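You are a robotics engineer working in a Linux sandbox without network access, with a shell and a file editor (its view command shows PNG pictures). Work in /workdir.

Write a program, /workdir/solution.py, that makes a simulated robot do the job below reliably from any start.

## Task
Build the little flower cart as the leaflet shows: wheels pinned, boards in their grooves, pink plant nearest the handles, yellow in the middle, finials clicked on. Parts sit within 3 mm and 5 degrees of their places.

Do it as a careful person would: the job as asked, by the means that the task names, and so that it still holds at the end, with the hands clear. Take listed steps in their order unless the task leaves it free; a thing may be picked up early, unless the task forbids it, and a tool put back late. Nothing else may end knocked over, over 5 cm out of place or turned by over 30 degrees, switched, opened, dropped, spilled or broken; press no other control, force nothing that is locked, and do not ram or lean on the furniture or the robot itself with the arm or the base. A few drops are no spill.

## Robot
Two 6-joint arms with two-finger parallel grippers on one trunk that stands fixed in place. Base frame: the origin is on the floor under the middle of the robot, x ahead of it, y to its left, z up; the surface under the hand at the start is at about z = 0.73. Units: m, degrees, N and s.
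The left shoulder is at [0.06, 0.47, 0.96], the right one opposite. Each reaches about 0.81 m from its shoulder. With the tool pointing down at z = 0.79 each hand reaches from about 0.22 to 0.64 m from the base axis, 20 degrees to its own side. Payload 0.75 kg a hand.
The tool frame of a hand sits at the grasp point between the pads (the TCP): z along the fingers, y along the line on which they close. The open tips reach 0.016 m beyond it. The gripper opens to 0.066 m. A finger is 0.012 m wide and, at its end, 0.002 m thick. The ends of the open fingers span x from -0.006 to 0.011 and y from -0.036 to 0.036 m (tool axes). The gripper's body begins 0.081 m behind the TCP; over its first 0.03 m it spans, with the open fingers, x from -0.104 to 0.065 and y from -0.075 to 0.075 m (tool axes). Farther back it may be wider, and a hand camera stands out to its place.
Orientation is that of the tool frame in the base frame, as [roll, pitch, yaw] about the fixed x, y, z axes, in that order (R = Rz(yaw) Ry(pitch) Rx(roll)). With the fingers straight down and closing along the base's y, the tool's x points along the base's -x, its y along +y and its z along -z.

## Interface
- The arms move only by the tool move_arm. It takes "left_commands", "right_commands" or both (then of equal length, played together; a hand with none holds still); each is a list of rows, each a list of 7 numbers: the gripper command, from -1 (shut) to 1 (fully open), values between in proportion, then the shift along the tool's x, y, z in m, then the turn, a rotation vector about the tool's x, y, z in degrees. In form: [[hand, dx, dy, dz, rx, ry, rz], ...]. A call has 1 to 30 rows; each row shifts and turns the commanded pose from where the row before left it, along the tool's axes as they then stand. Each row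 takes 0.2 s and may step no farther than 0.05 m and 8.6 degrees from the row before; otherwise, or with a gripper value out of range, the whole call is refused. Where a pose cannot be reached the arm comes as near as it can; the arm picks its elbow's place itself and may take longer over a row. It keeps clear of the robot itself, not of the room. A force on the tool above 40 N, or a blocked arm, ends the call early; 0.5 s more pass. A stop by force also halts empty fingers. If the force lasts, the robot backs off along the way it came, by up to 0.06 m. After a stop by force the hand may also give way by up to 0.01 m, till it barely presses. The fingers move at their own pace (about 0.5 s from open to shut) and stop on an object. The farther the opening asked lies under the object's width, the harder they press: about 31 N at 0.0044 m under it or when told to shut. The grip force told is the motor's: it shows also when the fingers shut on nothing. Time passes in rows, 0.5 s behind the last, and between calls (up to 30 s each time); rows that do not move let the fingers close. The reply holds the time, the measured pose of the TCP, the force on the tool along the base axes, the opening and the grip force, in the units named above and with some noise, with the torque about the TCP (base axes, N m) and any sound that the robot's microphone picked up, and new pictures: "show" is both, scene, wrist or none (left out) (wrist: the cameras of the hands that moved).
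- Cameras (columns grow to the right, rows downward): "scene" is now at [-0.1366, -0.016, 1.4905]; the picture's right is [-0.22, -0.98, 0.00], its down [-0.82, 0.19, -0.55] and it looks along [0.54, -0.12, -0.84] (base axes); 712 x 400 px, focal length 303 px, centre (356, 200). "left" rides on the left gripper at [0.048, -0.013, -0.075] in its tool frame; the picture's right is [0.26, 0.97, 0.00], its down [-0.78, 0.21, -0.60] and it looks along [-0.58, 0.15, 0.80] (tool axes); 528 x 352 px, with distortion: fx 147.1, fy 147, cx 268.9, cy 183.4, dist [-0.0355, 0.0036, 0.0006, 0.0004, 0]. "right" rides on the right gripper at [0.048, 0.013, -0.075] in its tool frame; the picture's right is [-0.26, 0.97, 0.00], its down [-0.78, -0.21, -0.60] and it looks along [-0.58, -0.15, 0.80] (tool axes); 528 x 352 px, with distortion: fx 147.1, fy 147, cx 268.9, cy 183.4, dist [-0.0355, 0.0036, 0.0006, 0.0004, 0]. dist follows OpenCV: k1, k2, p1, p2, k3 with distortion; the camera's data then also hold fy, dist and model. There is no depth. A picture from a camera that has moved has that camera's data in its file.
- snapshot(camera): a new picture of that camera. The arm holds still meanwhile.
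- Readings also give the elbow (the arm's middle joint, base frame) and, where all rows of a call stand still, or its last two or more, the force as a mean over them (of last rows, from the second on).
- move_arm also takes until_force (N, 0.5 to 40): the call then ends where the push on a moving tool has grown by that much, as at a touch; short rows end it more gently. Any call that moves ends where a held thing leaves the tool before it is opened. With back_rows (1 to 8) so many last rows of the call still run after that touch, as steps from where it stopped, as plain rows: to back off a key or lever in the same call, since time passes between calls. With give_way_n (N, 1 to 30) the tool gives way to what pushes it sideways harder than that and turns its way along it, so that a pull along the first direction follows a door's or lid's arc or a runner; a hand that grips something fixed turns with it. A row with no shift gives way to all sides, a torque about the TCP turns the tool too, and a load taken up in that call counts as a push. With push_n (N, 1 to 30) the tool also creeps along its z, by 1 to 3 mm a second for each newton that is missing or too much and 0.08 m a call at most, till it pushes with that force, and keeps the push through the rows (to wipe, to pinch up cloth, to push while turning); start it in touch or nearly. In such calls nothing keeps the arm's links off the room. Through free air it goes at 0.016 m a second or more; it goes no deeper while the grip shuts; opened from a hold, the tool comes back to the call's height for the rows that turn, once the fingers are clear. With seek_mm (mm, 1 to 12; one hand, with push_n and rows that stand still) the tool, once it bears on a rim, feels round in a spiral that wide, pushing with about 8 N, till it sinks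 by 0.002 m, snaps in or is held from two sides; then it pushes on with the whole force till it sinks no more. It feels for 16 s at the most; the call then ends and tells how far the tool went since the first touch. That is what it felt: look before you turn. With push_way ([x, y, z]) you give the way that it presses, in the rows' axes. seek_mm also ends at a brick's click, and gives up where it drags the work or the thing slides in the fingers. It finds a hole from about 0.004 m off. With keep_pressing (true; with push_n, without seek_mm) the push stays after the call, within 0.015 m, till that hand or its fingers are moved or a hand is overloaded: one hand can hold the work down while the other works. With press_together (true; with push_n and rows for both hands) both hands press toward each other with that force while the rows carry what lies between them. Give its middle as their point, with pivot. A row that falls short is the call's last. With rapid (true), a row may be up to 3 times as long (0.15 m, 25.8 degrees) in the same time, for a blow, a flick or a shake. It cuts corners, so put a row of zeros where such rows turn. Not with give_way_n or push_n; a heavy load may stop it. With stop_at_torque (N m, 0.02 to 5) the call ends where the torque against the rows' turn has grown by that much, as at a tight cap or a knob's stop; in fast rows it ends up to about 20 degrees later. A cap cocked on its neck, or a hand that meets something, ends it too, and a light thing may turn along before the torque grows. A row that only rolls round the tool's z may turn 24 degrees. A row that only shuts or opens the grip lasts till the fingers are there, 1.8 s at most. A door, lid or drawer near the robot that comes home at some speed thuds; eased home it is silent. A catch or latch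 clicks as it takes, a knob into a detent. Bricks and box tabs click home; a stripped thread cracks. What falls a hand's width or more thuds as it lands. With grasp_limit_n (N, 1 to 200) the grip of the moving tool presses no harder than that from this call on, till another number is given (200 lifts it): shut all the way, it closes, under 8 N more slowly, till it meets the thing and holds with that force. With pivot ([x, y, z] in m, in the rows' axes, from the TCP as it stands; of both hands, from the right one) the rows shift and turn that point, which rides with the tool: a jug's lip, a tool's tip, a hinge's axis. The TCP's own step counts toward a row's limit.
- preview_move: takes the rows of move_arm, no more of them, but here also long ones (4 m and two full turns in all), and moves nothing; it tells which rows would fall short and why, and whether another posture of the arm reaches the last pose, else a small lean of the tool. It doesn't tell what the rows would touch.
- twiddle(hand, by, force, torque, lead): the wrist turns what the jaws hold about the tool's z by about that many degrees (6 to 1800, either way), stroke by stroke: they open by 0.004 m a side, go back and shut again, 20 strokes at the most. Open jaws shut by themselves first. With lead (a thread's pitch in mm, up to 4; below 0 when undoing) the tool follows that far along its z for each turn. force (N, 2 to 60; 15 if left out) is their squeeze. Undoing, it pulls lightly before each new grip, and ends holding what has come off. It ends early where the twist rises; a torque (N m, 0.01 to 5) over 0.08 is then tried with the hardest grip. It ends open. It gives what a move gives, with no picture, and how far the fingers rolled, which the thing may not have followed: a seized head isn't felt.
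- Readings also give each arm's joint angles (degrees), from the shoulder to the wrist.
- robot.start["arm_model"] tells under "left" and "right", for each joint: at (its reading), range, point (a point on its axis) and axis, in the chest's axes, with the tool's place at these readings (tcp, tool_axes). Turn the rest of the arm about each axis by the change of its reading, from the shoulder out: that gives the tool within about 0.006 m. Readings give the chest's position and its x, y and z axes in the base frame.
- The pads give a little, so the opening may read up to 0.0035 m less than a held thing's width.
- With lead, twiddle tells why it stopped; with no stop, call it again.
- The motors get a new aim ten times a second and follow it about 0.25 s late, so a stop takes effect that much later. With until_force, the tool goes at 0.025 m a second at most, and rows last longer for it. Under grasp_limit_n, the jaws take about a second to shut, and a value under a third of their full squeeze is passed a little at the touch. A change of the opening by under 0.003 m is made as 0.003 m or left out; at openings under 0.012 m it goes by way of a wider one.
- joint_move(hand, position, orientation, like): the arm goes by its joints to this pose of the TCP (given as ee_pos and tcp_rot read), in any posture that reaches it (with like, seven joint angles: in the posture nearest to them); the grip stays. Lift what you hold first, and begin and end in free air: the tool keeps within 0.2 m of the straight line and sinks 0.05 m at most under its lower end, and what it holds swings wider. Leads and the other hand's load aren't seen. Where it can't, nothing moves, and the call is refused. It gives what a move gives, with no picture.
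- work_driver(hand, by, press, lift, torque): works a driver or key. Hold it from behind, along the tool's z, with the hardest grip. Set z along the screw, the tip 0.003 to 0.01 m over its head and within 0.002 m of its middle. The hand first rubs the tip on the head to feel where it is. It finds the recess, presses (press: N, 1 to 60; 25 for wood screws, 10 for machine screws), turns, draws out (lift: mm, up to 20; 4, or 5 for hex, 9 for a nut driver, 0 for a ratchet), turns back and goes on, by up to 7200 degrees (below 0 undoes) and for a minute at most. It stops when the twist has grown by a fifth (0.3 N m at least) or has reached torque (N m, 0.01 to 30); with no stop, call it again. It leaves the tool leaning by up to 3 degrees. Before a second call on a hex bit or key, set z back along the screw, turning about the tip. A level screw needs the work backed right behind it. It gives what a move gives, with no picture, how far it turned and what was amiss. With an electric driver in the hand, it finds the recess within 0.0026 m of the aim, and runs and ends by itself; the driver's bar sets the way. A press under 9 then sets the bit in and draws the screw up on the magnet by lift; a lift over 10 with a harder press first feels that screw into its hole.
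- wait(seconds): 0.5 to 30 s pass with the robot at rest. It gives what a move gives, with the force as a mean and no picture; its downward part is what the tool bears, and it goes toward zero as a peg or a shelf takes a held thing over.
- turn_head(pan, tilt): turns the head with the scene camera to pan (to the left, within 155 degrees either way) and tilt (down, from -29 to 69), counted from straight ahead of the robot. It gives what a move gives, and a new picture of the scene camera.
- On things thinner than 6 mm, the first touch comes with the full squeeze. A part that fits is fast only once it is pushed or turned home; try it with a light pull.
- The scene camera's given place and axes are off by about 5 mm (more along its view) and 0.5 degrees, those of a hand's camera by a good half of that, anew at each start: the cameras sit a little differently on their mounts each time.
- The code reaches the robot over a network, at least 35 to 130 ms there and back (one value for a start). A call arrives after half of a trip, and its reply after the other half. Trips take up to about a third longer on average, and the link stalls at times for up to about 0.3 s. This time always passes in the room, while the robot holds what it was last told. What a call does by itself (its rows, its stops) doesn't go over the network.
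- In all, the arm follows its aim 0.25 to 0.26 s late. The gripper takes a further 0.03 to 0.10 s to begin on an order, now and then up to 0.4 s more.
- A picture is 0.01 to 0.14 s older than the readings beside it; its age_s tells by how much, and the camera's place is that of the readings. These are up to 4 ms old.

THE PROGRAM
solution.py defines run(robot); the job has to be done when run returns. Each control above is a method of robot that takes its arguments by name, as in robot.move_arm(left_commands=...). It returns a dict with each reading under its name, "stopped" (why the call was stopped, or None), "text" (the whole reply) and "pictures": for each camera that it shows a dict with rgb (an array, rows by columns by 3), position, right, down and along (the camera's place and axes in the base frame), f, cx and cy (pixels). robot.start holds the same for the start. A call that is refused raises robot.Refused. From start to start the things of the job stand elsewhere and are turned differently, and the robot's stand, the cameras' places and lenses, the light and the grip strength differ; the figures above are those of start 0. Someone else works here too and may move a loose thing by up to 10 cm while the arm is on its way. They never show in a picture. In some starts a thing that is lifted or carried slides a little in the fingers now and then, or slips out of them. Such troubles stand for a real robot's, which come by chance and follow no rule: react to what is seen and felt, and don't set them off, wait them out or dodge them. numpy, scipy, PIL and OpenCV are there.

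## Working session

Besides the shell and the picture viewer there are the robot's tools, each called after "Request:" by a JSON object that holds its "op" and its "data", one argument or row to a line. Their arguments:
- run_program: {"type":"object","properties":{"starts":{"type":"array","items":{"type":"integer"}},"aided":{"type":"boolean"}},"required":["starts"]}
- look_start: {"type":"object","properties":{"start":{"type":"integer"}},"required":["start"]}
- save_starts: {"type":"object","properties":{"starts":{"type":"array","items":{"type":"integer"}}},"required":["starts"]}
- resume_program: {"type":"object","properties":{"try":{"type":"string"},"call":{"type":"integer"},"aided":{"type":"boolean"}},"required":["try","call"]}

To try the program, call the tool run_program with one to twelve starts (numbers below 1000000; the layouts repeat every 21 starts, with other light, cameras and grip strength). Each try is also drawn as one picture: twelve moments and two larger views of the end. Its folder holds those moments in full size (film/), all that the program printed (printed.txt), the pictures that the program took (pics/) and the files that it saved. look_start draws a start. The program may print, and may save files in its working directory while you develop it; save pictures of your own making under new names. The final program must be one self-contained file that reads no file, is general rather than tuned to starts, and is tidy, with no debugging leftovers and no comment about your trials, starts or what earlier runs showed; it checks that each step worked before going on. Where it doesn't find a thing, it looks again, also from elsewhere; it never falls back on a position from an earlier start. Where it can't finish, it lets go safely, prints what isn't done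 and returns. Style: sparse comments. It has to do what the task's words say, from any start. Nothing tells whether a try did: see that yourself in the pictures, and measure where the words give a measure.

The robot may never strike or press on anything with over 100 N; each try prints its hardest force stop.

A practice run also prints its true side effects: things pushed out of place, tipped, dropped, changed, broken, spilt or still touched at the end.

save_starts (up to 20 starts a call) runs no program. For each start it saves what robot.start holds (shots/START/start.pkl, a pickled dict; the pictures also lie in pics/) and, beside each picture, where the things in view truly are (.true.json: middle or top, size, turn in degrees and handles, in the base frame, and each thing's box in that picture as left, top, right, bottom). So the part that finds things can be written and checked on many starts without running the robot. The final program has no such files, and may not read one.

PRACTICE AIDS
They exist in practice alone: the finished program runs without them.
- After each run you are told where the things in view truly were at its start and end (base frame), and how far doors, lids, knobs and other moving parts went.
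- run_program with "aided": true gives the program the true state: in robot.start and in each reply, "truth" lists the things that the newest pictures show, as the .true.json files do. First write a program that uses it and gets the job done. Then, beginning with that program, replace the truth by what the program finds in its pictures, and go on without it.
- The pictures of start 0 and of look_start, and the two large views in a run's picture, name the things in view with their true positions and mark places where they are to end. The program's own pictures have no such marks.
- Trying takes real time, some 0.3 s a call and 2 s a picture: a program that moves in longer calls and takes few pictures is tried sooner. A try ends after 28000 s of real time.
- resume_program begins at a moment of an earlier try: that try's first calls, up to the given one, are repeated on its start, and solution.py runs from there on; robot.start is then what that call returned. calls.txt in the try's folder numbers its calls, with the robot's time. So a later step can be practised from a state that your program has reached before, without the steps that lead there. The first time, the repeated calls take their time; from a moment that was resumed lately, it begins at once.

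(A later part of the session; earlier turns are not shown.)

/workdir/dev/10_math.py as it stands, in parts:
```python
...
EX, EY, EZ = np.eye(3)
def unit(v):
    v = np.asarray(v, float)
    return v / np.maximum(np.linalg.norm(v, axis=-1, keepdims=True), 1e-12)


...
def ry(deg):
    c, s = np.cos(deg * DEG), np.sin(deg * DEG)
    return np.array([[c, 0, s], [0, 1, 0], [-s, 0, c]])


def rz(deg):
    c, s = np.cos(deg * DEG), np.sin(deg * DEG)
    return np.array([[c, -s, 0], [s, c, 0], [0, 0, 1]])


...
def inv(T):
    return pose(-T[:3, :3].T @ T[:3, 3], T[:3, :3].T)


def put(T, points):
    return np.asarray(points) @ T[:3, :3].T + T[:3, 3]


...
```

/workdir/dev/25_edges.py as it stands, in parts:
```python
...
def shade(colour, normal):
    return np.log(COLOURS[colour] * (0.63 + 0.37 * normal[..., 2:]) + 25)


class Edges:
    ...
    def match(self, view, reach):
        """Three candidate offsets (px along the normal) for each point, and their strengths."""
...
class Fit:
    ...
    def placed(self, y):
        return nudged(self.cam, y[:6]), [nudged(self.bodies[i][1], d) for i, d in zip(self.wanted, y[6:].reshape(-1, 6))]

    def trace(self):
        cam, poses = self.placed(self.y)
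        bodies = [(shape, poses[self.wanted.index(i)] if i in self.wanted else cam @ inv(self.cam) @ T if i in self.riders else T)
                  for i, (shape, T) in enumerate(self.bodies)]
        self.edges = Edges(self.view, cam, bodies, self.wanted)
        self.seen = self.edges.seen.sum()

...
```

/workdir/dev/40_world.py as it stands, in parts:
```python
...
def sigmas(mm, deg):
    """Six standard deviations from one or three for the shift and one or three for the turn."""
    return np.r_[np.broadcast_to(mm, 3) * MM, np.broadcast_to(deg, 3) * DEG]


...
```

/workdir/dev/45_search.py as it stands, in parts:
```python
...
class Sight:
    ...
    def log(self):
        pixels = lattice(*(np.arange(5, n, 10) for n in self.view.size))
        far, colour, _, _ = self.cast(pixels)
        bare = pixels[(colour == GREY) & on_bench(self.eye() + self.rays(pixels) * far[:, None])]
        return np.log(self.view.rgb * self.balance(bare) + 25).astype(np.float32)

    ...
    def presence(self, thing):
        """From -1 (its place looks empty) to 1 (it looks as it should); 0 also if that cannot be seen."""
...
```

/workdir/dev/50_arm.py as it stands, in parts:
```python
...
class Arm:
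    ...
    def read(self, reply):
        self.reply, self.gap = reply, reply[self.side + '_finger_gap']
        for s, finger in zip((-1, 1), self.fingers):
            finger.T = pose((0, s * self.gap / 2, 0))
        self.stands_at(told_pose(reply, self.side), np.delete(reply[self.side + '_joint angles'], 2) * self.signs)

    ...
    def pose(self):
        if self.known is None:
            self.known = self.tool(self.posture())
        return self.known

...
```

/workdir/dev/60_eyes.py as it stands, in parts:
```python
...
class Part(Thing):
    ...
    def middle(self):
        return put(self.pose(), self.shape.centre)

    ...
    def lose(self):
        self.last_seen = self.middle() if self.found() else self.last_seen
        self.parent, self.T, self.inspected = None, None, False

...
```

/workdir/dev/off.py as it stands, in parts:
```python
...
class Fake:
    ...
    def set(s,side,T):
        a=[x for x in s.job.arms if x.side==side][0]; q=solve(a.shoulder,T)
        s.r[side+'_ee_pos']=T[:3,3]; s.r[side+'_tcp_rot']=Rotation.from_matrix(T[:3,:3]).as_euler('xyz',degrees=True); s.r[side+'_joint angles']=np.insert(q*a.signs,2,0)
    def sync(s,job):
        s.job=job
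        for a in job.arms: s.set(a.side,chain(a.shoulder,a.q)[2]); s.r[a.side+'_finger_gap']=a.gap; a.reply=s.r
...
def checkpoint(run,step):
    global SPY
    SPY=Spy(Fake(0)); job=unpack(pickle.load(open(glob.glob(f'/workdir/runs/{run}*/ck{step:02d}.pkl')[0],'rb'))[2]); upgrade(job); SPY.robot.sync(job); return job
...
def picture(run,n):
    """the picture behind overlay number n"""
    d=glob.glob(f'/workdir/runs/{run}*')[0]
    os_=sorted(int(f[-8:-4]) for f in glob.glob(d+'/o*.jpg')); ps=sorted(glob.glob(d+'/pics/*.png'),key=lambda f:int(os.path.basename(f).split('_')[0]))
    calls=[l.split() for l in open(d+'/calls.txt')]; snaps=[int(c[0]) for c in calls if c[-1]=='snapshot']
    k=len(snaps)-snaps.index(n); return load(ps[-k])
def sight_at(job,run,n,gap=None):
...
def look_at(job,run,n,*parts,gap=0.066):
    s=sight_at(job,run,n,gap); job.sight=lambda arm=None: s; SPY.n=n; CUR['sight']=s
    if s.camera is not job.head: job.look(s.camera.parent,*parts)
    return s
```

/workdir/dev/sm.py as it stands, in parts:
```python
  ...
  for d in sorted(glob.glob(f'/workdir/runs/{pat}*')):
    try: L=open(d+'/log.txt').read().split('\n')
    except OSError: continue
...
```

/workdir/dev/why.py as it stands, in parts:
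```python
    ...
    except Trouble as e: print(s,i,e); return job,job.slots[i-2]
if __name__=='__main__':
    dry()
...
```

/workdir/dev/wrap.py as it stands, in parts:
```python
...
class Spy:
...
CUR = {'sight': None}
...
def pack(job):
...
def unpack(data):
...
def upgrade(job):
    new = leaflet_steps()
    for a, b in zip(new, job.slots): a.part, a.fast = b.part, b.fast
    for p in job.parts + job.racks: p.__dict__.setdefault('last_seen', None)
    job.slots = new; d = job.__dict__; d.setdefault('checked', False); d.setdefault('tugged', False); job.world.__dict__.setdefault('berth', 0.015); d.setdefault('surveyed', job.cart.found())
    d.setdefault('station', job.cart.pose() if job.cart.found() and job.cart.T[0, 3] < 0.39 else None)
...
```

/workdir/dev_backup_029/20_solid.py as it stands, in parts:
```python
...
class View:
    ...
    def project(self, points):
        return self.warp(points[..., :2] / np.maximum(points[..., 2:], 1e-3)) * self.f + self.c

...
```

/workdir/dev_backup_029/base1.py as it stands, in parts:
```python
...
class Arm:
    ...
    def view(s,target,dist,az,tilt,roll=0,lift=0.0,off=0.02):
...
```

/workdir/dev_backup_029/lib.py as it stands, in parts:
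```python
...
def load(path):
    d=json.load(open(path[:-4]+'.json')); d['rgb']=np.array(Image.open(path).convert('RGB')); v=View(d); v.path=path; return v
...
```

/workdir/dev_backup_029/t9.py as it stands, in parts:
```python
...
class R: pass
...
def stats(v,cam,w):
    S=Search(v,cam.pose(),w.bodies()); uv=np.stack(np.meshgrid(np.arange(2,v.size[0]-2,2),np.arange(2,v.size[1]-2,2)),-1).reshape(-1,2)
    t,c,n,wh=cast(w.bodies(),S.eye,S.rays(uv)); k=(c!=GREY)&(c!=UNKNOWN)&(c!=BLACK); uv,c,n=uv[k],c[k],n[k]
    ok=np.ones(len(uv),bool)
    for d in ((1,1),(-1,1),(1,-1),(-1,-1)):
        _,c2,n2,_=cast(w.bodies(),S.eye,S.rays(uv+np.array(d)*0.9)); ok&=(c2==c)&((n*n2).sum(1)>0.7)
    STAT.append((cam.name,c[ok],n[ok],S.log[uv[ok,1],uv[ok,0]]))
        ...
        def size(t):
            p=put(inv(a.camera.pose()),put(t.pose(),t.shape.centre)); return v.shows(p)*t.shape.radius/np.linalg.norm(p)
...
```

View /workdir/pics/a.png

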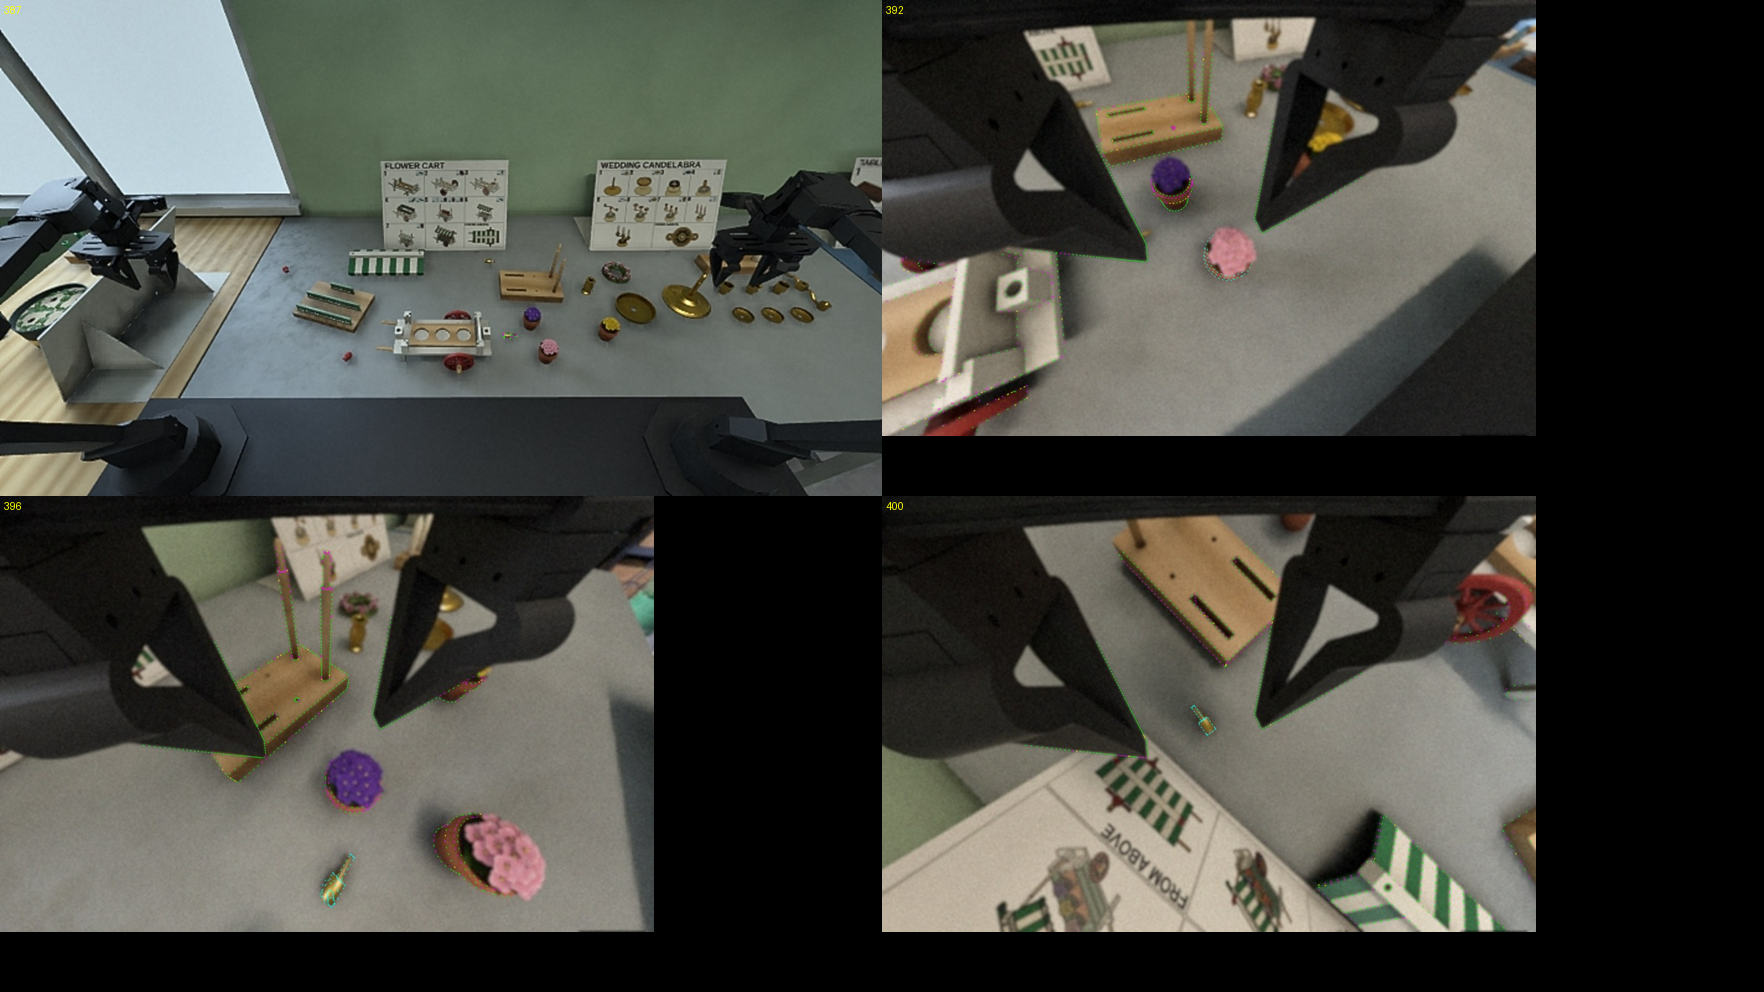

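```bash
cd /workdir && cat dev/25_edges.py; grep -n "COLOURS\b" dev/20_solid.py dev/10_math.py | head; sed -n '/^GREY/,/^def shade/p' dev/20_solid.py | head -30; sed -n '/^def shade/,/^$/p' dev/20_solid.py
```

```text
# ---------------------------------------------------------------- model edges against picture edges

def shade(colour, normal):
    return np.log(COLOURS[colour] * (0.63 + 0.37 * normal[..., 2:]) + 25)


class Edges:
    """The visible edge points of some of the bodies, with the step in colour expected across each."""

    def __init__(self, view, cam, bodies, wanted):
        eye, lines = cam[:3, 3], []
        for k, (shape, T) in enumerate(bodies[i] for i in wanted):
            far = max(np.linalg.norm(put(T, shape.centre) - eye), 0.08)
            step = 2.0 ** (round(2 * np.log2(3 * far / view.f[0])) / 2)
            local, tangent = shape.outline(put(inv(T), eye), step)
            lines.append((np.full(len(local), k), local, *put(inv(cam) @ T, [local, local + tangent * step / 100])))
        owner, local, p, beside = map(np.concatenate, zip(*lines))
        uv = view.project(p)
        run = (view.project(beside) - uv) * 100
        keep = view.shows(p) & (np.linalg.norm(run, axis=1) > 0.3)
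        owner, local, uv, run, far = owner[keep], local[keep], uv[keep], run[keep], np.linalg.norm(p[keep], axis=1)
        normal, body = unit(run) @ [[0, 1], [-1, 0]], np.take(wanted, owner)

        def look(k, side):
            at = np.r_[uv[k] - side * normal[k], uv[k] + side * normal[k]]
            return zip(*(np.split(x, 2) for x in cast(bodies, eye, view.rays(at) @ cam[:3, :3].T)))

        (ta, ca, na, wa), (tb, cb, nb, wb) = look(slice(None), 0.06)
        slack = 0.001 + far * 0.012
        on = ((wa == body) & (abs(ta - far) < slack)) | ((wb == body) & (abs(tb - far) < slack))
        marked = (ca != cb) | (abs(ta - tb) > 0.004) | ((na * nb).sum(1) < 0.75)
        k = np.flatnonzero(on & marked & (np.minimum(ta, tb) > far - slack) & ((ca != BLACK) | (cb != BLACK)))
        (_, ca2, na2, _), (_, cb2, nb2, _) = look(k, 1.7)
        ca, cb, na, nb = ca[k], cb[k], na[k], nb[k]
        clean = (ca == ca2) & (cb == cb2) & ((na * na2).sum(1) > 0.45) & ((nb * nb2).sum(1) > 0.45)
        change = shade(cb, np.where(clean[:, None], nb2, nb)) - shade(ca, np.where(clean[:, None], na2, na))
        light = change.mean(1, keepdims=True)
        hue, unknown = change - light, (ca * cb == UNKNOWN) & (np.maximum(ca, cb) != BLACK)
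        tint = np.linalg.norm(hue, axis=1)
        self.either = np.where(unknown, tint < 0.25, (tint < 0.12) & (abs(light[:, 0]) < 0.2))
        self.way = unit(np.where(self.either[:, None], 1, hue + 0.3 * light * ~unknown[:, None]))
        self.expected = np.maximum((change * self.way).sum(1), 0.2)
        self.weight = np.minimum(np.linalg.norm(run[k], axis=1) / 3, 1) * np.where(clean, 1, 0.3) / (1 + self.either)
        self.owner, self.local, self.uv, self.normal = owner[k], local[k], uv[k], normal[k]
        self.seen = np.bincount(self.owner, self.weight, len(wanted))
        self.trust = self.weight / (1 + self.seen[self.owner] / 150)

    def match(self, view, reach):
        """Three candidate offsets (px along the normal) for each point, and their strengths."""
        steps, n = np.arange(-2 * reach - 1, 2 * reach + 2) / 2, self.normal[:, None]
        at = self.uv[:, None] + n * steps[:, None]
        s = ((view.sample(view.log, at + n) - view.sample(view.log, at - n)) * self.way[:, None]).sum(-1)
        s = np.where(self.either[:, None], abs(s), s)
        s = s / (abs(s) + 0.35 * self.expected[:, None])
        peak = np.where((s[:, 1:-1] >= s[:, :-2]) & (s[:, 1:-1] > s[:, 2:]), s[:, 1:-1], 0)
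        best = np.argsort(-peak, 1)[:, :3]
        strength, where = np.take_along_axis(peak, best, 1), steps[1:-1][best]
        fine = where[..., None] + np.arange(-5, 6) / 2
        raw = view.sample(view.linear, self.uv[:, None, None] + n[:, None] * fine[..., None])
        slope = ((raw[:, :, 4:] - raw[:, :, :-4]) * (raw[:, :, 8:9] - raw[:, :, 2:3])).sum(-1)
        j = slope[..., 1:-1].argmax(-1)[..., None]
        a, b, c = (np.take_along_axis(slope, j + i, -1)[..., 0] for i in range(3))
        sub = np.clip(0.5 * (a - c) / np.minimum(a - 2 * b + c, -1e-12), -1, 1)
        return where + (j[..., 0] - 2 + sub) / 2, np.where(strength > 0.3, strength, 0)


class Fit:
    """Nudges a camera and some bodies (six numbers each in y, prior covariance `spread`) till the edges agree.

    `riders` are the bodies that move with the camera. `match` is the share of the edges that was found.
    """

    def __init__(self, view, cam, bodies, wanted, spread, riders):
        self.view, self.cam, self.bodies, self.wanted, self.riders = view, cam, bodies, wanted, riders
        self.spread = self.after = spread
        self.firm, self.y = np.linalg.inv(spread), np.zeros(len(spread))
        self.match = self.score = self.vague = 0.0
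        self.matches, self.good = np.zeros(len(wanted)), np.zeros(len(wanted), bool)
        self.trace()

    def placed(self, y):
        return nudged(self.cam, y[:6]), [nudged(self.bodies[i][1], d) for i, d in zip(self.wanted, y[6:].reshape(-1, 6))]

    def trace(self):
        cam, poses = self.placed(self.y)
        bodies = [(shape, poses[self.wanted.index(i)] if i in self.wanted else cam @ inv(self.cam) @ T if i in self.riders else T)
                  for i, (shape, T) in enumerate(self.bodies)]
        self.edges = Edges(self.view, cam, bodies, self.wanted)
        self.seen = self.edges.seen.sum()

    def pixels(self, y):
        """Where the edge points fall for y, and how they move with it."""
        (cam, poses), e, n = self.placed(y), self.edges, len(self.edges.owner)
        T = np.array(poses)[e.owner]
        points = np.einsum('nij,nj->ni', T[:, :3, :3], e.local) + T[:, :3, 3]
        p = put(inv(cam), points)
        uv = self.view.project(p)
        D = np.stack([self.view.project(p + 1e-5 * axis) - uv for axis in cam[:3, :3]], -1) / 1e-5
        J = np.zeros((n, 2, len(poses) + 1, 6))
        J[:, :, 0] = -np.concatenate([D, cross((points - cam[:3, 3])[:, None], D)], -1)
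        J[np.arange(n), :, e.owner + 1] = np.concatenate([D, cross((points - T[:, :3, 3])[:, None], D)], -1)
        return uv, J.reshape(n, 2, len(y))

    def refine(self, y, reach, scales):
        """Robust least squares on the picture's edges within reach (px); returns y and its score."""
        e = self.edges
        e.uv = self.pixels(y)[0]
        found, strength = e.match(self.view, reach)
        rows = np.arange(len(found))
        for scale in scales:
            uv, J = self.pixels(y)
            J = np.einsum('nij,ni->nj', J, e.normal)
            miss = found - ((uv - e.uv) * e.normal).sum(1)[:, None]
            like = strength ** 2 / (1 + (miss / scale) ** 2) ** 2
            best = like.argmax(1)
            self.miss, self.like = miss[rows, best], like[rows, best]
            w = e.trust * self.like / max(scale, 0.6) ** 2
            self.after = np.linalg.inv(self.firm + (J.T * w) @ J)
            y = y + self.after @ (J.T @ (w * self.miss) - self.firm @ y)
        return y, (e.weight * self.like).sum() - 0.5 * y @ self.firm @ y

    def settle(self, y):
        if self.vague > 4:
            y = self.refine(y, 7, (4, 3))[0]
        return self.refine(self.refine(y, 4, (2.5, 1.5))[0], 2, (1, 0.8))

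    def foreseen(self):
        """The covariance that a good picture would leave."""
        J = np.einsum('nij,ni->nj', self.pixels(self.y)[1], self.edges.normal)
        return np.linalg.inv(self.firm + (J.T * self.edges.trust) @ J)

    def guesses(self, root, weights, tries):
        """A few well separated values of y that suit the picture, by an annealed random search along the columns of root."""
        rng, e = np.random.default_rng(1), self.edges
        k = rng.choice(len(weights), min(np.count_nonzero(weights), 250), replace=False, p=weights / weights.sum())
        uv, J = self.pixels(self.y)
        across = np.einsum('nij,ni->nj', J[k], e.normal[k]) @ root / np.sqrt(len(k))
        _, size, modes = np.linalg.svd(across, full_matrices=False)
        self.vague = max(self.vague, size[0])
        if size[0] < 1:
            return []
        size, root = size[size > 0.4], root @ modes[size > 0.4].T
        move = (J[k] @ root).reshape(-1, len(size))
        probe = (e.normal[k][:, :, None] * e.way[k][:, None]).reshape(-1, 6).astype(np.float32)
        blurs = [blur for blur in (4, 4, 3, 3, 2, 2, 1.5, 1.5, 1) if blur < max(size[0] * 0.7, 1.6)]
        z = rng.normal(size=(50 + int(tries * min(1, size[0] / 8) ** 1.5), len(size))) * 1.5 * (size > min(blurs[0] / 2, size[0] / 3))
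        for blur in blurs:
            at = uv[k] + (z @ move.T).reshape(len(z), -1, 2)
            s = sum(np.einsum('ijk,jk->ij', self.view.sample(g, at), probe[:, 3 * i:3 * i + 3])
                    for i, g in enumerate(self.view.slopes(blur)))
            s = np.where(e.either[k], abs(s), s)
            score = (s / (abs(s) + 0.35 * e.expected[k])).mean(1) - 0.002 * (z * z).sum(1)
            rest, kept = z[np.argsort(-score)[:300]], []
            while len(rest) and len(kept) < 6 * blur:
                kept.append(rest[0])
                rest = rest[np.linalg.norm((rest - rest[0]) * size, axis=1) > blur]
            z = np.repeat(kept, 40, 0)
            jitter = rng.normal(size=z.shape) * np.minimum(0.6 * blur / size, 0.7) * (rng.random(z.shape) < size / blur)
            z += jitter * (np.arange(len(z)) % 40 > 0)[:, None]
        return [self.y + root @ z for z in kept[:4]]

    def choose(self, trials):
        self.y = max(trials, key=lambda trial: trial[1])[0]

    def polish(self):
        e = self.edges
        self.y, self.score = self.refine(self.y, 3, (1.2, 0.8, 0.6, 0.5))
        hit = (self.like > 0.04) & (abs(self.miss) < 0.8)
        hits, total = (np.bincount(e.owner, e.weight ** 2 * counted, len(e.seen)) for counted in (hit, 1))
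        self.match, self.matches = hits.sum() / total.sum(), hits / (total + 1e-9)

    def run(self, tries=2500):
        if self.seen > 2:
            self.choose(map(self.settle, [self.y] + self.guesses(np.linalg.cholesky(self.spread), self.edges.trust, tries)))
            self.trace()
        if self.seen <= 2:
            return self
        self.polish()
        e = self.edges
        if self.vague > 3:
            for k in np.flatnonzero((self.matches < 0.75) & (e.seen > 12) & (len(e.seen) > 1)):
                own = slice(6 * k + 6, 6 * k + 12)
                root = 1.3 * np.eye(len(self.y))[:, own] @ np.linalg.cholesky(np.linalg.inv(self.firm[own, own]))
                guesses = self.guesses(root, e.trust * (e.owner == k), tries)[:2]
                self.choose(self.refine(y, 3, (2, 1.2, 0.8)) for y in [self.y] + guesses)
            self.choose([self.refine(self.y, 2, (1, 0.8)), self.settle(self.y)])
            self.polish()
        self.good = (e.seen > 3) & (self.matches > min(0.38 + 0.02 * self.vague, 0.55))
        self.good &= e.seen[self.good].sum() > max(min(3 + 2 * self.vague, 30), 0.25 * self.seen)
        if self.good.any() and not self.good[e.owner].all():
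            e.trust *= self.good[e.owner]
            self.y = self.refine(self.y, 2, (0.6, 0.5))[0]
        return self
dev/20_solid.py:6:COLOURS = np.array([(120, 120, 112), (128, 127, 122), (194, 188, 176), (150, 116, 77), (135, 44, 37), (140, 105, 35),
```

```bash
cd /workdir && cat > /tmp/z.py <<'E'
import sys,glob,numpy as np
from PIL import Image
exec(open('/workdir/dev/off.py').read())
ims=[]
for run,n,cx,cy in [('031_start14',396,540,632),('031_start14',400,518,362),('031_start14',514,None,None)]:
    o=Image.open(glob.glob(f'/workdir/runs/{run}*/o{n:04d}.jpg')[0]); v=picture(run,n); r=Image.fromarray(v.rgb.clip(0,255).astype(np.uint8)[::-1,::-1]).resize(o.size,Image.BICUBIC)
    if cx is None: cx,cy=520,400
    ims+=[x.crop((cx-60,cy-60,cx+60,cy+60)).resize((360,360),Image.BICUBIC) for x in (r,o)]
S=Image.new('RGB',(1080,720))
for k,i in enumerate(ims): S.paste(i,(k//2*360,k%2*360))
S.save('/workdir/pics/a.png')
E
python /tmp/z.py
```

```text
(no output)
```

View /workdir/pics/a.png

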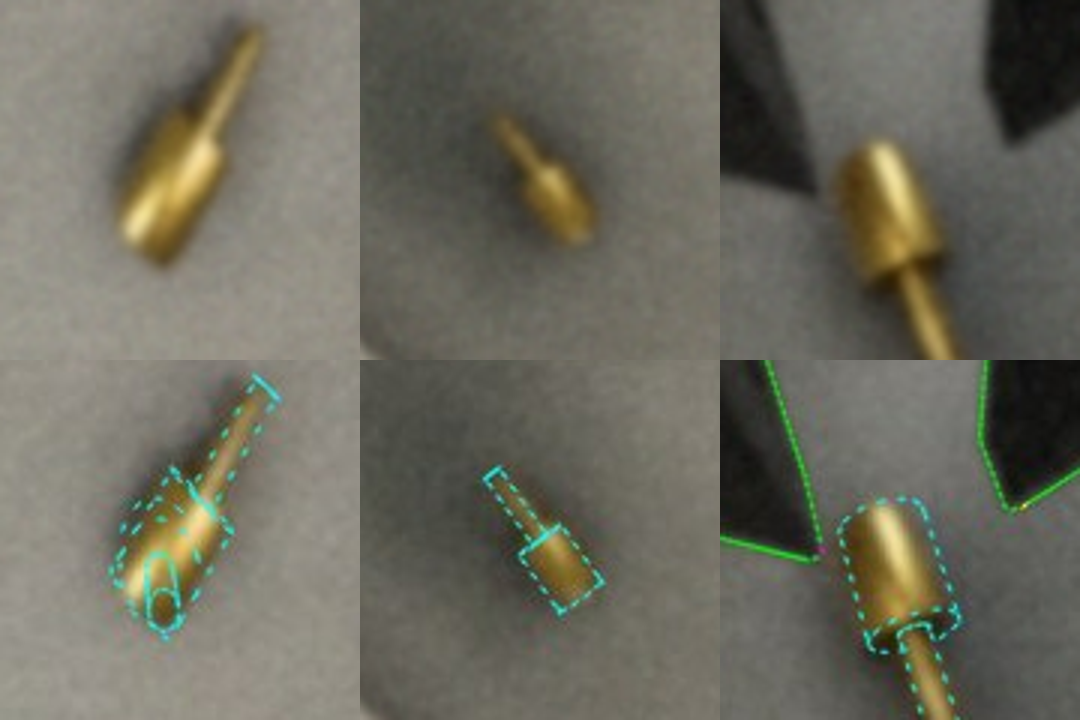

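```bash
cd /workdir && sed -n 1,12p dev/20_solid.py | cut -c1-200; sed -n '/^class View/,$p' dev/20_solid.py | head -60; cat dev/lib.py | head -20; for r in 031_start3 031_start9 031_start14 031_start16 031_start19 031_start8 031_start12 031_start18 031_start10; do python - <<E
import pickle,numpy as np
T=pickle.load(open('/workdir/runs/$r/truth.pkl','rb')); U=[]
for n,tr in T[:40]:
    for t in tr:
        if t['name']=='linch pin' and not any(np.linalg.norm(np.subtract(t['centre'],u['centre']))<0.01 for u in U): U.append(t)
print('$r',[(t['centre'],t['yaw']) for t in U][:3])
E
done
```

```text
# ---------------------------------------------------------------- solid models (sizes in mm)

(UNKNOWN, GREY, WHITE, WOOD, RED, BRASS, SAGE, GREEN, CLAY, PINK, YELLOW, PURPLE, DARK, BLACK) = range(14)
COLOURS = np.array([(120, 120, 112), (128, 127, 122), (194, 188, 176), (150, 116, 77), (135, 44, 37), (140, 105, 35),
                    (106, 128, 100), (56, 98, 62), (135, 70, 43), (205, 137, 146), (205, 168, 38), (85, 47, 124),
                    (42, 42, 28), (32, 32, 32)], float)
CORNERS = np.array(list(itertools.product((0, 1), repeat=3)))
FACES = [np.flatnonzero(CORNERS[:, axis] == end) for axis in range(3) for end in (0, 1)]
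RIBS = [(i, j) for i, j in itertools.combinations(range(8), 2) if abs(CORNERS[i] - CORNERS[j]).sum() == 1]

class View:
    """A picture with its lens; points are given in the camera's axes (right, down, along)."""

    def __init__(self, picture):
        self.rgb = np.asarray(picture['rgb'])[..., :3].astype(np.float32)
        self.f = np.array([picture['f'], picture.get('fy', picture['f'])], float)
        self.c = np.array([picture['cx'], picture['cy']], float) - 0.5
        self.dist = np.array(picture.get('dist', np.zeros(5)), float)
        R = np.stack([picture['right'], picture['down'], picture['along']], 1)
        self.told = pose(picture['position'], Rotation.from_matrix(R).as_matrix())
        self.size = np.array(self.rgb.shape[1::-1])
        self.log = cv2.GaussianBlur(np.log(self.rgb + 25), (0, 0), 0.6)
        self.linear = (self.rgb / 255) ** 2.2
        self.blurred = {}

    def slopes(self, blur):
        if blur not in self.blurred:
            image = cv2.GaussianBlur(self.log, (0, 0), blur)
            self.blurred[blur] = [cv2.Sobel(image, -1, *way, scale=0.25 * blur) for way in ((1, 0), (0, 1))]
        return self.blurred[blur]

    def warp(self, xy):
        k1, k2, p1, p2, k3 = self.dist
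        x, y = xy[..., 0], xy[..., 1]
        r2 = np.minimum(x * x + y * y, 7)
        k = 1 + r2 * (k1 + r2 * (k2 + r2 * k3))
        return np.stack([x * k + 2 * p1 * x * y + p2 * (r2 + 2 * x * x),
                         y * k + p1 * (r2 + 2 * y * y) + 2 * p2 * x * y], -1)

    def project(self, points):
        return self.warp(points[..., :2] / np.maximum(points[..., 2:], 1e-3)) * self.f + self.c

    def rays(self, pixels):
        target = (np.asarray(pixels, float) - self.c) / self.f
        xy = target.copy()
        for _ in range(8 if self.dist.any() else 0):
            xy += 1.08 * (target - self.warp(xy))
        return unit(np.concatenate([xy, np.ones_like(xy[..., :1])], -1))

    def shows(self, points, border=3):
        uv = self.project(points)
        return (points[..., 2] > 0.01) & ((uv > border) & (uv < self.size - 1 - border)).all(-1)

    @staticmethod
    def sample(image, uv):
        flat = uv.reshape(-1, 2).astype(np.float32)
        flat = np.r_[flat, np.zeros((-len(flat) % 512 or 512, 2), np.float32)].reshape(-1, 512, 2)
        out = cv2.remap(image, flat, None, cv2.INTER_LINEAR, borderMode=cv2.BORDER_REPLICATE)
        return out.reshape((-1,) + image.shape[2:])[:uv.size // 2].reshape(uv.shape[:-1] + image.shape[2:])
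import sys, json, glob, pickle, time
from PIL import Image
SRC=sorted(glob.glob('/workdir/dev/[0-9][0-9]_*.py'))
for f in SRC: exec(compile(open(f).read(),f,'exec'))
def load(path):
    d=json.load(open(path[:-4]+'.json')); d['rgb']=np.array(Image.open(path).convert('RGB')); v=View(d); v.path=path; return v
def render(view,cam,bodies):
    W,H=view.size; u,v=np.meshgrid(np.arange(W),np.arange(H)); rays=view.rays(np.stack([u,v],-1).reshape(-1,2))@cam[:3,:3].T
    out=[]
    for k in range(0,len(rays),20000):
        t,c,n,w=cast(bodies,cam[:3,3],rays[k:k+20000]); out.append(COLOURS[c]*(0.68+0.32*n[:,2:]+0.08*n[:,:1]))
    return np.concatenate(out).reshape(H,W,3).astype(np.uint8)
def overlay(view,Es,sc=3,crop=True,pad=15,flip=True):
    """Es: list of (uv, normal, residual or None)"""
    im=cv2.resize(view.rgb.clip(0,255).astype(np.uint8),None,fx=sc,fy=sc,interpolation=cv2.INTER_CUBIC)
    for uv,nn,res in Es:
        for k,(p,n) in enumerate(zip(uv,nn)):
            t=np.array([n[1],-n[0]])*0.6; a=((p+0.5-t)*sc-0.5)*16; b=((p+0.5+t)*sc-0.5)*16
            col=(0,255,255) if res is None else ((0,255,0) if abs(res[k])<0.5 else (255,255,0) if abs(res[k])<1.0 else (255,0,255))
            cv2.line(im,tuple(int(x) for x in a),tuple(int(x) for x in b),col,1,cv2.LINE_AA,4)
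031_start3 [([0.563, -0.173, 0.736], -98.0), ([0.515, -0.28, 0.736], -179.0)]
031_start9 [([0.389, -0.145, 0.736], 168.0), ([0.663, -0.218, 0.736], 173.0)]
031_start14 [([0.388, -0.18, 0.736], -177.0), ([0.674, -0.155, 0.736], 170.0)]
031_start16 [([0.534, -0.293, 0.756], -81.0), ([0.693, -0.229, 0.736], -158.0)]
031_start19 [([0.696, -0.262, 0.736], -40.0), ([0.573, -0.122, 0.736], 84.0)]
031_start8 [([0.59, -0.223, 0.756], -85.0), ([0.65, -0.218, 0.756], -85.0), ([0.661, -0.22, 0.756], -90.0)]
031_start12 [([0.535, -0.178, 0.756], -123.0), ([0.586, -0.21, 0.756], -123.0)]
031_start18 [([0.591, -0.24, 0.756], -58.0), ([0.642, -0.208, 0.756], -58.0)]
031_start10 [([0.58, -0.283, 0.756], -102.0), ([0.639, -0.296, 0.756], -102.0)]
```

```bash
cd /workdir && cat > dev/pinset.py <<'E'
exec(open('/workdir/dev/off.py').read())
import io; LOGF=io.StringIO()
def flush(): CUR['sight']=None
out=[]
for run in sys.argv[2:]:
    d=glob.glob(f'/workdir/runs/{run}')[0]; job=checkpoint(run+'/',4) if 0 else None
    SPY=Spy(Fake(0)); n0,_,data=pickle.load(open(d+'/ck04.pkl','rb')); job=unpack(data); upgrade(job); SPY.robot.sync(job)
    T=pickle.load(open(d+'/truth.pkl','rb')); U=[]
    for n,tr in T:
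        for t in tr:
            if n<n0+40 and t['name']=='linch pin' and not any(np.linalg.norm(np.subtract(t['centre'],u['centre']))<0.01 for u in U): U.append(t)
    pins=[p for p in job.parts if p.name=='linch pin']; racked=[(p.parent,p.T) for p in pins]
    for p in pins: p.lose()
    gap=0.066; count=0; events=[]
    for l in open(d+'/log.txt'):
        m=re.match(r' *([#@])(\d+) (\S+) (\S+)?',l)
        if m and int(m[2])>n0: events.append((int(m[2]),m[1]=='#',m[3],m[4],l))
    for n,k,a,b,l in sorted(events,key=lambda e:e[:2]):
        if k:
            if b=='TAKE': gap=0.022
            if b=='RECOVER': gap=0.066
            if b=='gap' or count>26: break
            continue
        s=look_at(job,run,n,gap=gap); count+=1
        out.append((run,n,gap,pack(job),U))
    print(run,count,[(t['centre'],t['yaw']) for t in U],flush=True)
pickle.dump(out,open(sys.argv[1],'wb'))
E
sed -i "s#d=glob.glob(f'/workdir/runs/{run}\*')\[0\]#d=(glob.glob(f'/workdir/runs/{run}')+glob.glob(f'/workdir/runs/{run}*'))[0]#" dev/off.py
export OMP_NUM_THREADS=1; (python dev/pinset.py /tmp/pins_a.pkl 031_start3 031_start9 031_start16 031_start8 &  python dev/pinset.py /tmp/pins_b.pkl 031_start14 031_start19 031_start12 031_start18 031_start10; wait)
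```

```text
031_start3 19 [([0.563, -0.173, 0.736], -98.0), ([0.515, -0.28, 0.736], -179.0)]
031_start14 27 [([0.388, -0.18, 0.736], -177.0), ([0.674, -0.155, 0.736], 170.0)]
031_start19 14 [([0.696, -0.262, 0.736], -40.0), ([0.573, -0.122, 0.736], 84.0)]
031_start12 5 [([0.535, -0.178, 0.756], -123.0), ([0.586, -0.21, 0.756], -123.0)]
031_start9 27 [([0.389, -0.145, 0.736], 168.0), ([0.663, -0.218, 0.736], 173.0)]
031_start18 3 [([0.591, -0.24, 0.756], -58.0), ([0.642, -0.208, 0.756], -58.0), ([0.267, -0.041, 0.806], -50.0), ([0.266, -0.042, 0.796], -49.0)]
031_start10 3 [([0.58, -0.283, 0.756], -102.0), ([0.639, -0.296, 0.756], -102.0), ([0.269, -0.04, 0.808], -51.0)]
031_start16 7 [([0.534, -0.293, 0.756], -81.0), ([0.693, -0.229, 0.736], -158.0), ([0.267, -0.038, 0.805], -50.0)]
031_start8 3 [([0.59, -0.223, 0.756], -85.0), ([0.65, -0.218, 0.756], -85.0), ([0.661, -0.22, 0.756], -90.0), ([0.601, -0.219, 0.756], -90.0), ([0.287, -0.039, 0.805], -57.0)]Traceback (most recent call last):
  File "/workdir/dev/pinset.py", line 27, in <module>
    pickle.dump(out,open(sys.argv[1],'wb'))
    ~~~~~~~~~~~^^^^^^^^^^^^^^^^^^^^^^^^^^^^
AttributeError: Can't get local object 'look_at.<locals>.<lambda>'
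Traceback (most recent call last):
  File "/workdir/dev/pinset.py", line 27, in <module>
    pickle.dump(out,open(sys.argv[1],'wb'))
    ~~~~~~~~~~~^^^^^^^^^^^^^^^^^^^^^^^^^^^^
AttributeError: Can't get local object 'look_at.<locals>.<lambda>'
```

```bash
cd /workdir && sed -i 's/s=look_at(job,run,n,gap=gap); count+=1/s=look_at(job,run,n,gap=gap); count+=1; del job.sight/; s/if n<n0+40 and/if n<=n0+1 and/' dev/pinset.py
export OMP_NUM_THREADS=1; (python dev/pinset.py /tmp/pins_a.pkl 031_start3 031_start9 031_start16 &  python dev/pinset.py /tmp/pins_b.pkl 031_start14 031_start19 031_start12 031_start18 031_start10; wait) >/dev/null
cat > dev/pintest.py <<'E'
exec(open('/workdir/dev/off.py').read())
import io; LOGF=io.StringIO()
def flush(): CUR['sight']=None
SPY=Spy(Fake(0))
def cases():
    for run,n,gap,data,U in pickle.load(open('/tmp/pins_a.pkl','rb'))+pickle.load(open('/tmp/pins_b.pkl','rb')):
        job=unpack(data); upgrade(job); s=sight_at(job,run,n,gap); yield run,n,job,s,U
if __name__=='__main__' and 'lib' not in sys.argv:
  rows=collections.defaultdict(list)
  for run,n,job,s,U in cases():
    pin=[p for p in job.parts if p.name=='linch pin'][0]
    for t in U[:2]:
        lying=t['centre'][2]<0.745
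        def put_it(yaw):
            if lying: pin.set(None,pose(t['centre'],rz(yaw)@ry(90))@pose((0,0,0.0015)),sigmas((3,3,0.1),(0.05,0.05,5)))
            else:
                c=put(inv(job.racks[0].pose()),np.array(t['centre'])); pin.set(job.racks[0],pose((0.015,0.03*np.sign(c[1]),0.027)),sigmas(1,1.5))
        put_it(t['yaw']); f=s.trace(pin)
        if f.seen<(4 if s.camera is job.head else 8): continue
        f.run(); pin.T=pin.T if not lying else f.placed(f.y)[1][0]
        rows[run[4:],'scene' if s.camera is job.head else 'hand','L' if lying else 'R'].append('%d:%.2f/%.0f%s(%.2f)'%(n,f.match,f.seen,'' if f.good[0] else '!',s.presence(pin)))
  for k,v in rows.items(): print(*k,' '.join(v[:9] if k[1]=='hand' else v[:2]))
E
python dev/pintest.py
```

```text
start3 scene L 407:0.04/12!(-0.68) 407:0.11/16!(-0.37)
start3 hand L 414:0.02/15!(-0.71) 414:0.03/18!(-0.45) 418:0.05/22!(-0.41) 423:0.02/19!(-0.46) 428:0.01/19!(-0.66) 428:0.15/21!(-0.41) 432:0.01/19!(-0.66) 432:0.15/20!(-0.38) 438:0.06/19!(-0.56)
start9 scene L 297:0.15/16!(-0.35) 306:0.15/16!(-0.36)
start9 hand L 302:0.27/15!(0.05) 311:0.06/24!(-0.55) 320:0.09/25!(-0.58) 324:0.00/8!(-0.88) 328:0.00/11!(-0.17) 332:0.18/19!(0.11) 337:0.30/14!(-0.51) 369:0.17/24!(-0.48) 377:0.15/15!(-0.41)
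start16 scene L 228:0.19/6!(-0.12) 237:0.12/11!(-0.36)
start16 hand R 233:0.64/23(0.12) 243:0.96/16(0.44) 248:0.52/24(0.55) 252:0.45/23(0.60)
start16 hand L 233:0.10/16!(-0.42) 243:0.20/19!(-0.26)
start16 scene R 237:0.85/10(0.29) 238:0.85/10(0.30)
start14 scene L 377:0.07/16!(-0.31) 386:0.15/16!(-0.34)
start14 hand L 382:0.11/22!(-0.19) 392:0.21/17!(-0.29) 396:0.01/28!(-0.54) 400:0.02/19!(-0.26) 405:0.37/14!(-0.41) 421:0.08/17!(-0.22) 429:0.01/26!(-0.34) 437:0.06/28!(-0.29) 437:0.09/26!(-0.44)
start19 scene L 306:0.21/13!(-0.24) 315:0.00/13!(-0.45)
start19 hand L 311:0.09/31!(-0.29) 311:0.08/24!(-0.56) 321:0.20/18!(-0.09) 325:0.08/16!(-0.13) 325:0.06/26!(-0.56) 329:0.15/27!(-0.33) 329:0.09/31!(-0.54) 339:0.29/18!(-0.08) 343:0.09/17!(-0.12)
start12 hand R 310:0.69/15(0.28) 310:0.57/16(0.39) 316:0.68/21(0.47) 321:0.65/22(0.53) 326:0.62/25(0.57)
start18 scene R 247:0.65/4(0.06)
start18 hand R 252:0.66/21(0.58) 257:0.50/26(0.61)
start10 hand R 341:0.80/20(0.49) 345:0.61/21(0.50)
```

```bash
cd /workdir && python - <<'E'
s=open('dev/pintest.py').read()
s=s.replace("        put_it(t['yaw']); f=s.trace(pin)\n","""        key=(run,tuple(t['centre']))
        if lying and key not in HEAD: continue
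        put_it(HEAD.get(key,0)); f=s.trace(pin)
""")
s=s.replace("if __name__=='__main__' and","""if not os.path.exists('/tmp/head.pkl'):
    acc=collections.defaultdict(lambda:np.zeros(36))
    for run,n,job,s,U in cases():
        pin=[p for p in job.parts if p.name=='linch pin'][0]
        for t in U[:2]:
            if t['centre'][2]<0.745 and s.camera is not job.head:
                for i in range(36):
                    pin.set(None,pose(t['centre'],rz(i*10)@ry(90))@pose((0,0,0.0015)),sigmas(1,1)); acc[run,tuple(t['centre'])][i]+=s.presence(pin)
    pickle.dump({k:v.argmax()*10 for k,v in acc.items()},open('/tmp/head.pkl','wb'))
HEAD=pickle.load(open('/tmp/head.pkl','rb'))
if __name__=='__main__' and""")
open('dev/pintest.py','w').write(s)
E
export OMP_NUM_THREADS=1; python dev/pintest.py | grep " L "
```

```text
start3 scene L 407:0.28/14!(-0.15) 407:0.22/16!(-0.12)
start3 hand L 414:0.32/18!(0.08) 414:0.11/18!(-0.17) 418:0.23/22!(-0.08) 423:0.53/20(0.08) 428:0.33/18!(-0.03) 428:0.23/24!(-0.07) 432:0.33/18!(-0.04) 432:0.29/24!(-0.05) 438:0.46/21(0.04)
start9 scene L 297:0.26/8!(0.15) 306:0.78/9(0.14)
start9 hand L 302:0.53/24(0.29) 311:0.44/21(0.22) 320:0.44/21(0.22) 328:0.40/16!(0.27) 332:0.34/20!(0.28) 337:0.55/24(0.05) 369:0.53/22(0.29) 377:0.47/8(0.40) 377:0.35/16!(0.25)
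start16 scene L 228:0.23/8!(-0.06) 237:0.29/11!(-0.04)
start16 hand L 233:0.42/6!(0.10) 243:0.76/15(0.24)
start14 scene L 377:0.45/10(0.04) 386:0.63/10(0.03)
start14 hand L 382:0.33/23!(0.12) 392:0.46/10(0.06) 396:0.50/30(0.15) 400:0.37/19!(0.21) 405:0.35/21!(-0.19) 421:0.19/13!(0.01) 429:0.46/19(0.18) 437:0.59/23(0.31) 437:0.74/23(0.23)
start19 scene L 306:0.09/10!(-0.13) 315:0.62/13(-0.03)
start19 hand L 311:0.20/39!(0.10) 311:0.28/19!(0.09) 321:0.21/17!(0.05) 325:0.43/13(0.14) 325:0.56/33(0.28) 329:0.22/30!(0.01) 329:0.28/21!(0.13) 339:0.35/17!(0.04) 343:0.41/13!(0.13)
```

```bash
cd /workdir && cat > /tmp/p2.py <<'E'
import sys; sys.argv.append('lib')
exec(open('/workdir/dev/pintest.py').read())
ims=[]; stats=collections.defaultdict(list)
for run,n,job,s,U in cases():
    pin=[p for p in job.parts if p.name=='linch pin'][0]
    for t in U[:2]:
        key=(run,tuple(t['centre']))
        if key not in HEAD: continue
        pin.set(None,pose(t['centre'],rz(HEAD[key])@ry(90))@pose((0,0,0.0015)),sigmas(1,1)); f=s.trace(pin)
        if f.seen<8 or len(stats[key])>2: continue
        c=s.view.project(put(inv(s.camera.pose()),pin.middle())); u,v=int(c[0]),int(c[1])
        if min(u,v)<16 or u>s.view.size[0]-16 or v>s.view.size[1]-16: continue
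        L=s.log[v-15:v+15,u-15:u+15]; hue=(L@unit(np.array([.55,.25,-.8]))); stats[key].append(1)
        k=hue>0.7*hue.max(); x=L[k]
        print(run[4:],n,s.camera.name,'light %.2f..%.2f'%(x.mean(1).min(),x.mean(1).max()),'hue',(x-x.mean(1,keepdims=True)).mean(0).round(2),'max %.2f'%hue.max())
        ims.append(np.r_[(np.exp(L)-25).clip(0,255),np.repeat((hue*250+30).clip(0,255)[...,None],3,2)])
print(shade(BRASS,EZ*0.6),shade(BRASS,EZ*0.6)-shade(BRASS,EZ*0.6).mean())
ims+= [0*ims[0]]*(-len(ims)%10)
A=np.concatenate([np.concatenate(ims[i:i+10],1) for i in range(0,len(ims),10)]).astype(np.uint8)
Image.fromarray(A).resize((A.shape[1]*4,A.shape[0]*4),Image.BICUBIC).save('/workdir/pics/a.png')
E
OMP_NUM_THREADS=1 python /tmp/p2.py
```

```text
start3 407 scene light 4.29..4.86 hue [ 0.3   0.05 -0.34] max 0.57
start3 407 scene light 4.45..4.75 hue [ 0.28  0.13 -0.41] max 0.63
start3 408 scene light 4.28..4.85 hue [ 0.29  0.05 -0.35] max 0.58
start3 408 scene light 4.45..4.79 hue [ 0.28  0.12 -0.4 ] max 0.61
start3 414 right light 4.34..4.76 hue [ 0.31  0.13 -0.44] max 0.67
start3 414 right light 4.37..4.63 hue [ 0.27  0.11 -0.39] max 0.58
start9 302 right light 3.88..4.56 hue [ 0.37  0.15 -0.52] max 0.84
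start9 306 scene light 3.84..4.11 hue [ 0.5   0.22 -0.71] max 1.09
start9 311 right light 4.06..4.57 hue [ 0.39  0.17 -0.57] max 0.92
start9 315 scene light 3.86..4.10 hue [ 0.55  0.21 -0.76] max 1.10
start9 332 right light 4.02..4.56 hue [ 0.42  0.24 -0.66] max 1.03
start9 377 right light 3.90..4.66 hue [ 0.35  0.15 -0.5 ] max 0.80
start16 228 scene light 4.21..4.94 hue [ 0.21  0.06 -0.28] max 0.42
start16 233 right light 3.89..4.33 hue [ 0.47  0.2  -0.67] max 1.00
start16 237 scene light 4.15..4.43 hue [ 0.48  0.12 -0.6 ] max 0.82
start14 377 scene light 4.14..4.85 hue [ 0.33  0.05 -0.38] max 0.60
start14 382 right light 4.04..4.84 hue [ 0.28  0.12 -0.39] max 0.61
start14 386 scene light 4.13..4.82 hue [ 0.32  0.08 -0.4 ] max 0.60
start14 386 scene light 4.00..4.00 hue [ 0.49  0.17 -0.65] max 0.83
start14 387 scene light 4.13..4.82 hue [ 0.32  0.07 -0.4 ] max 0.62
start14 387 scene light 3.98..4.13 hue [ 0.41  0.17 -0.58] max 0.85
start19 306 scene light 4.28..4.78 hue [ 0.39  0.1  -0.48] max 0.72
start19 311 right light 4.12..4.89 hue [ 0.35  0.16 -0.51] max 0.79
start19 311 right light 4.14..4.65 hue [ 0.35  0.15 -0.5 ] max 0.74
start19 315 scene light 4.24..4.56 hue [ 0.27  0.07 -0.34] max 0.54
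start19 316 scene light 4.26..4.56 hue [ 0.27  0.06 -0.33] max 0.52
start19 321 right light 4.08..4.38 hue [ 0.4   0.12 -0.52] max 0.84
[4.97175586 4.74022542 4.00405509] [ 0.39974373  0.1682133  -0.56795703]
```

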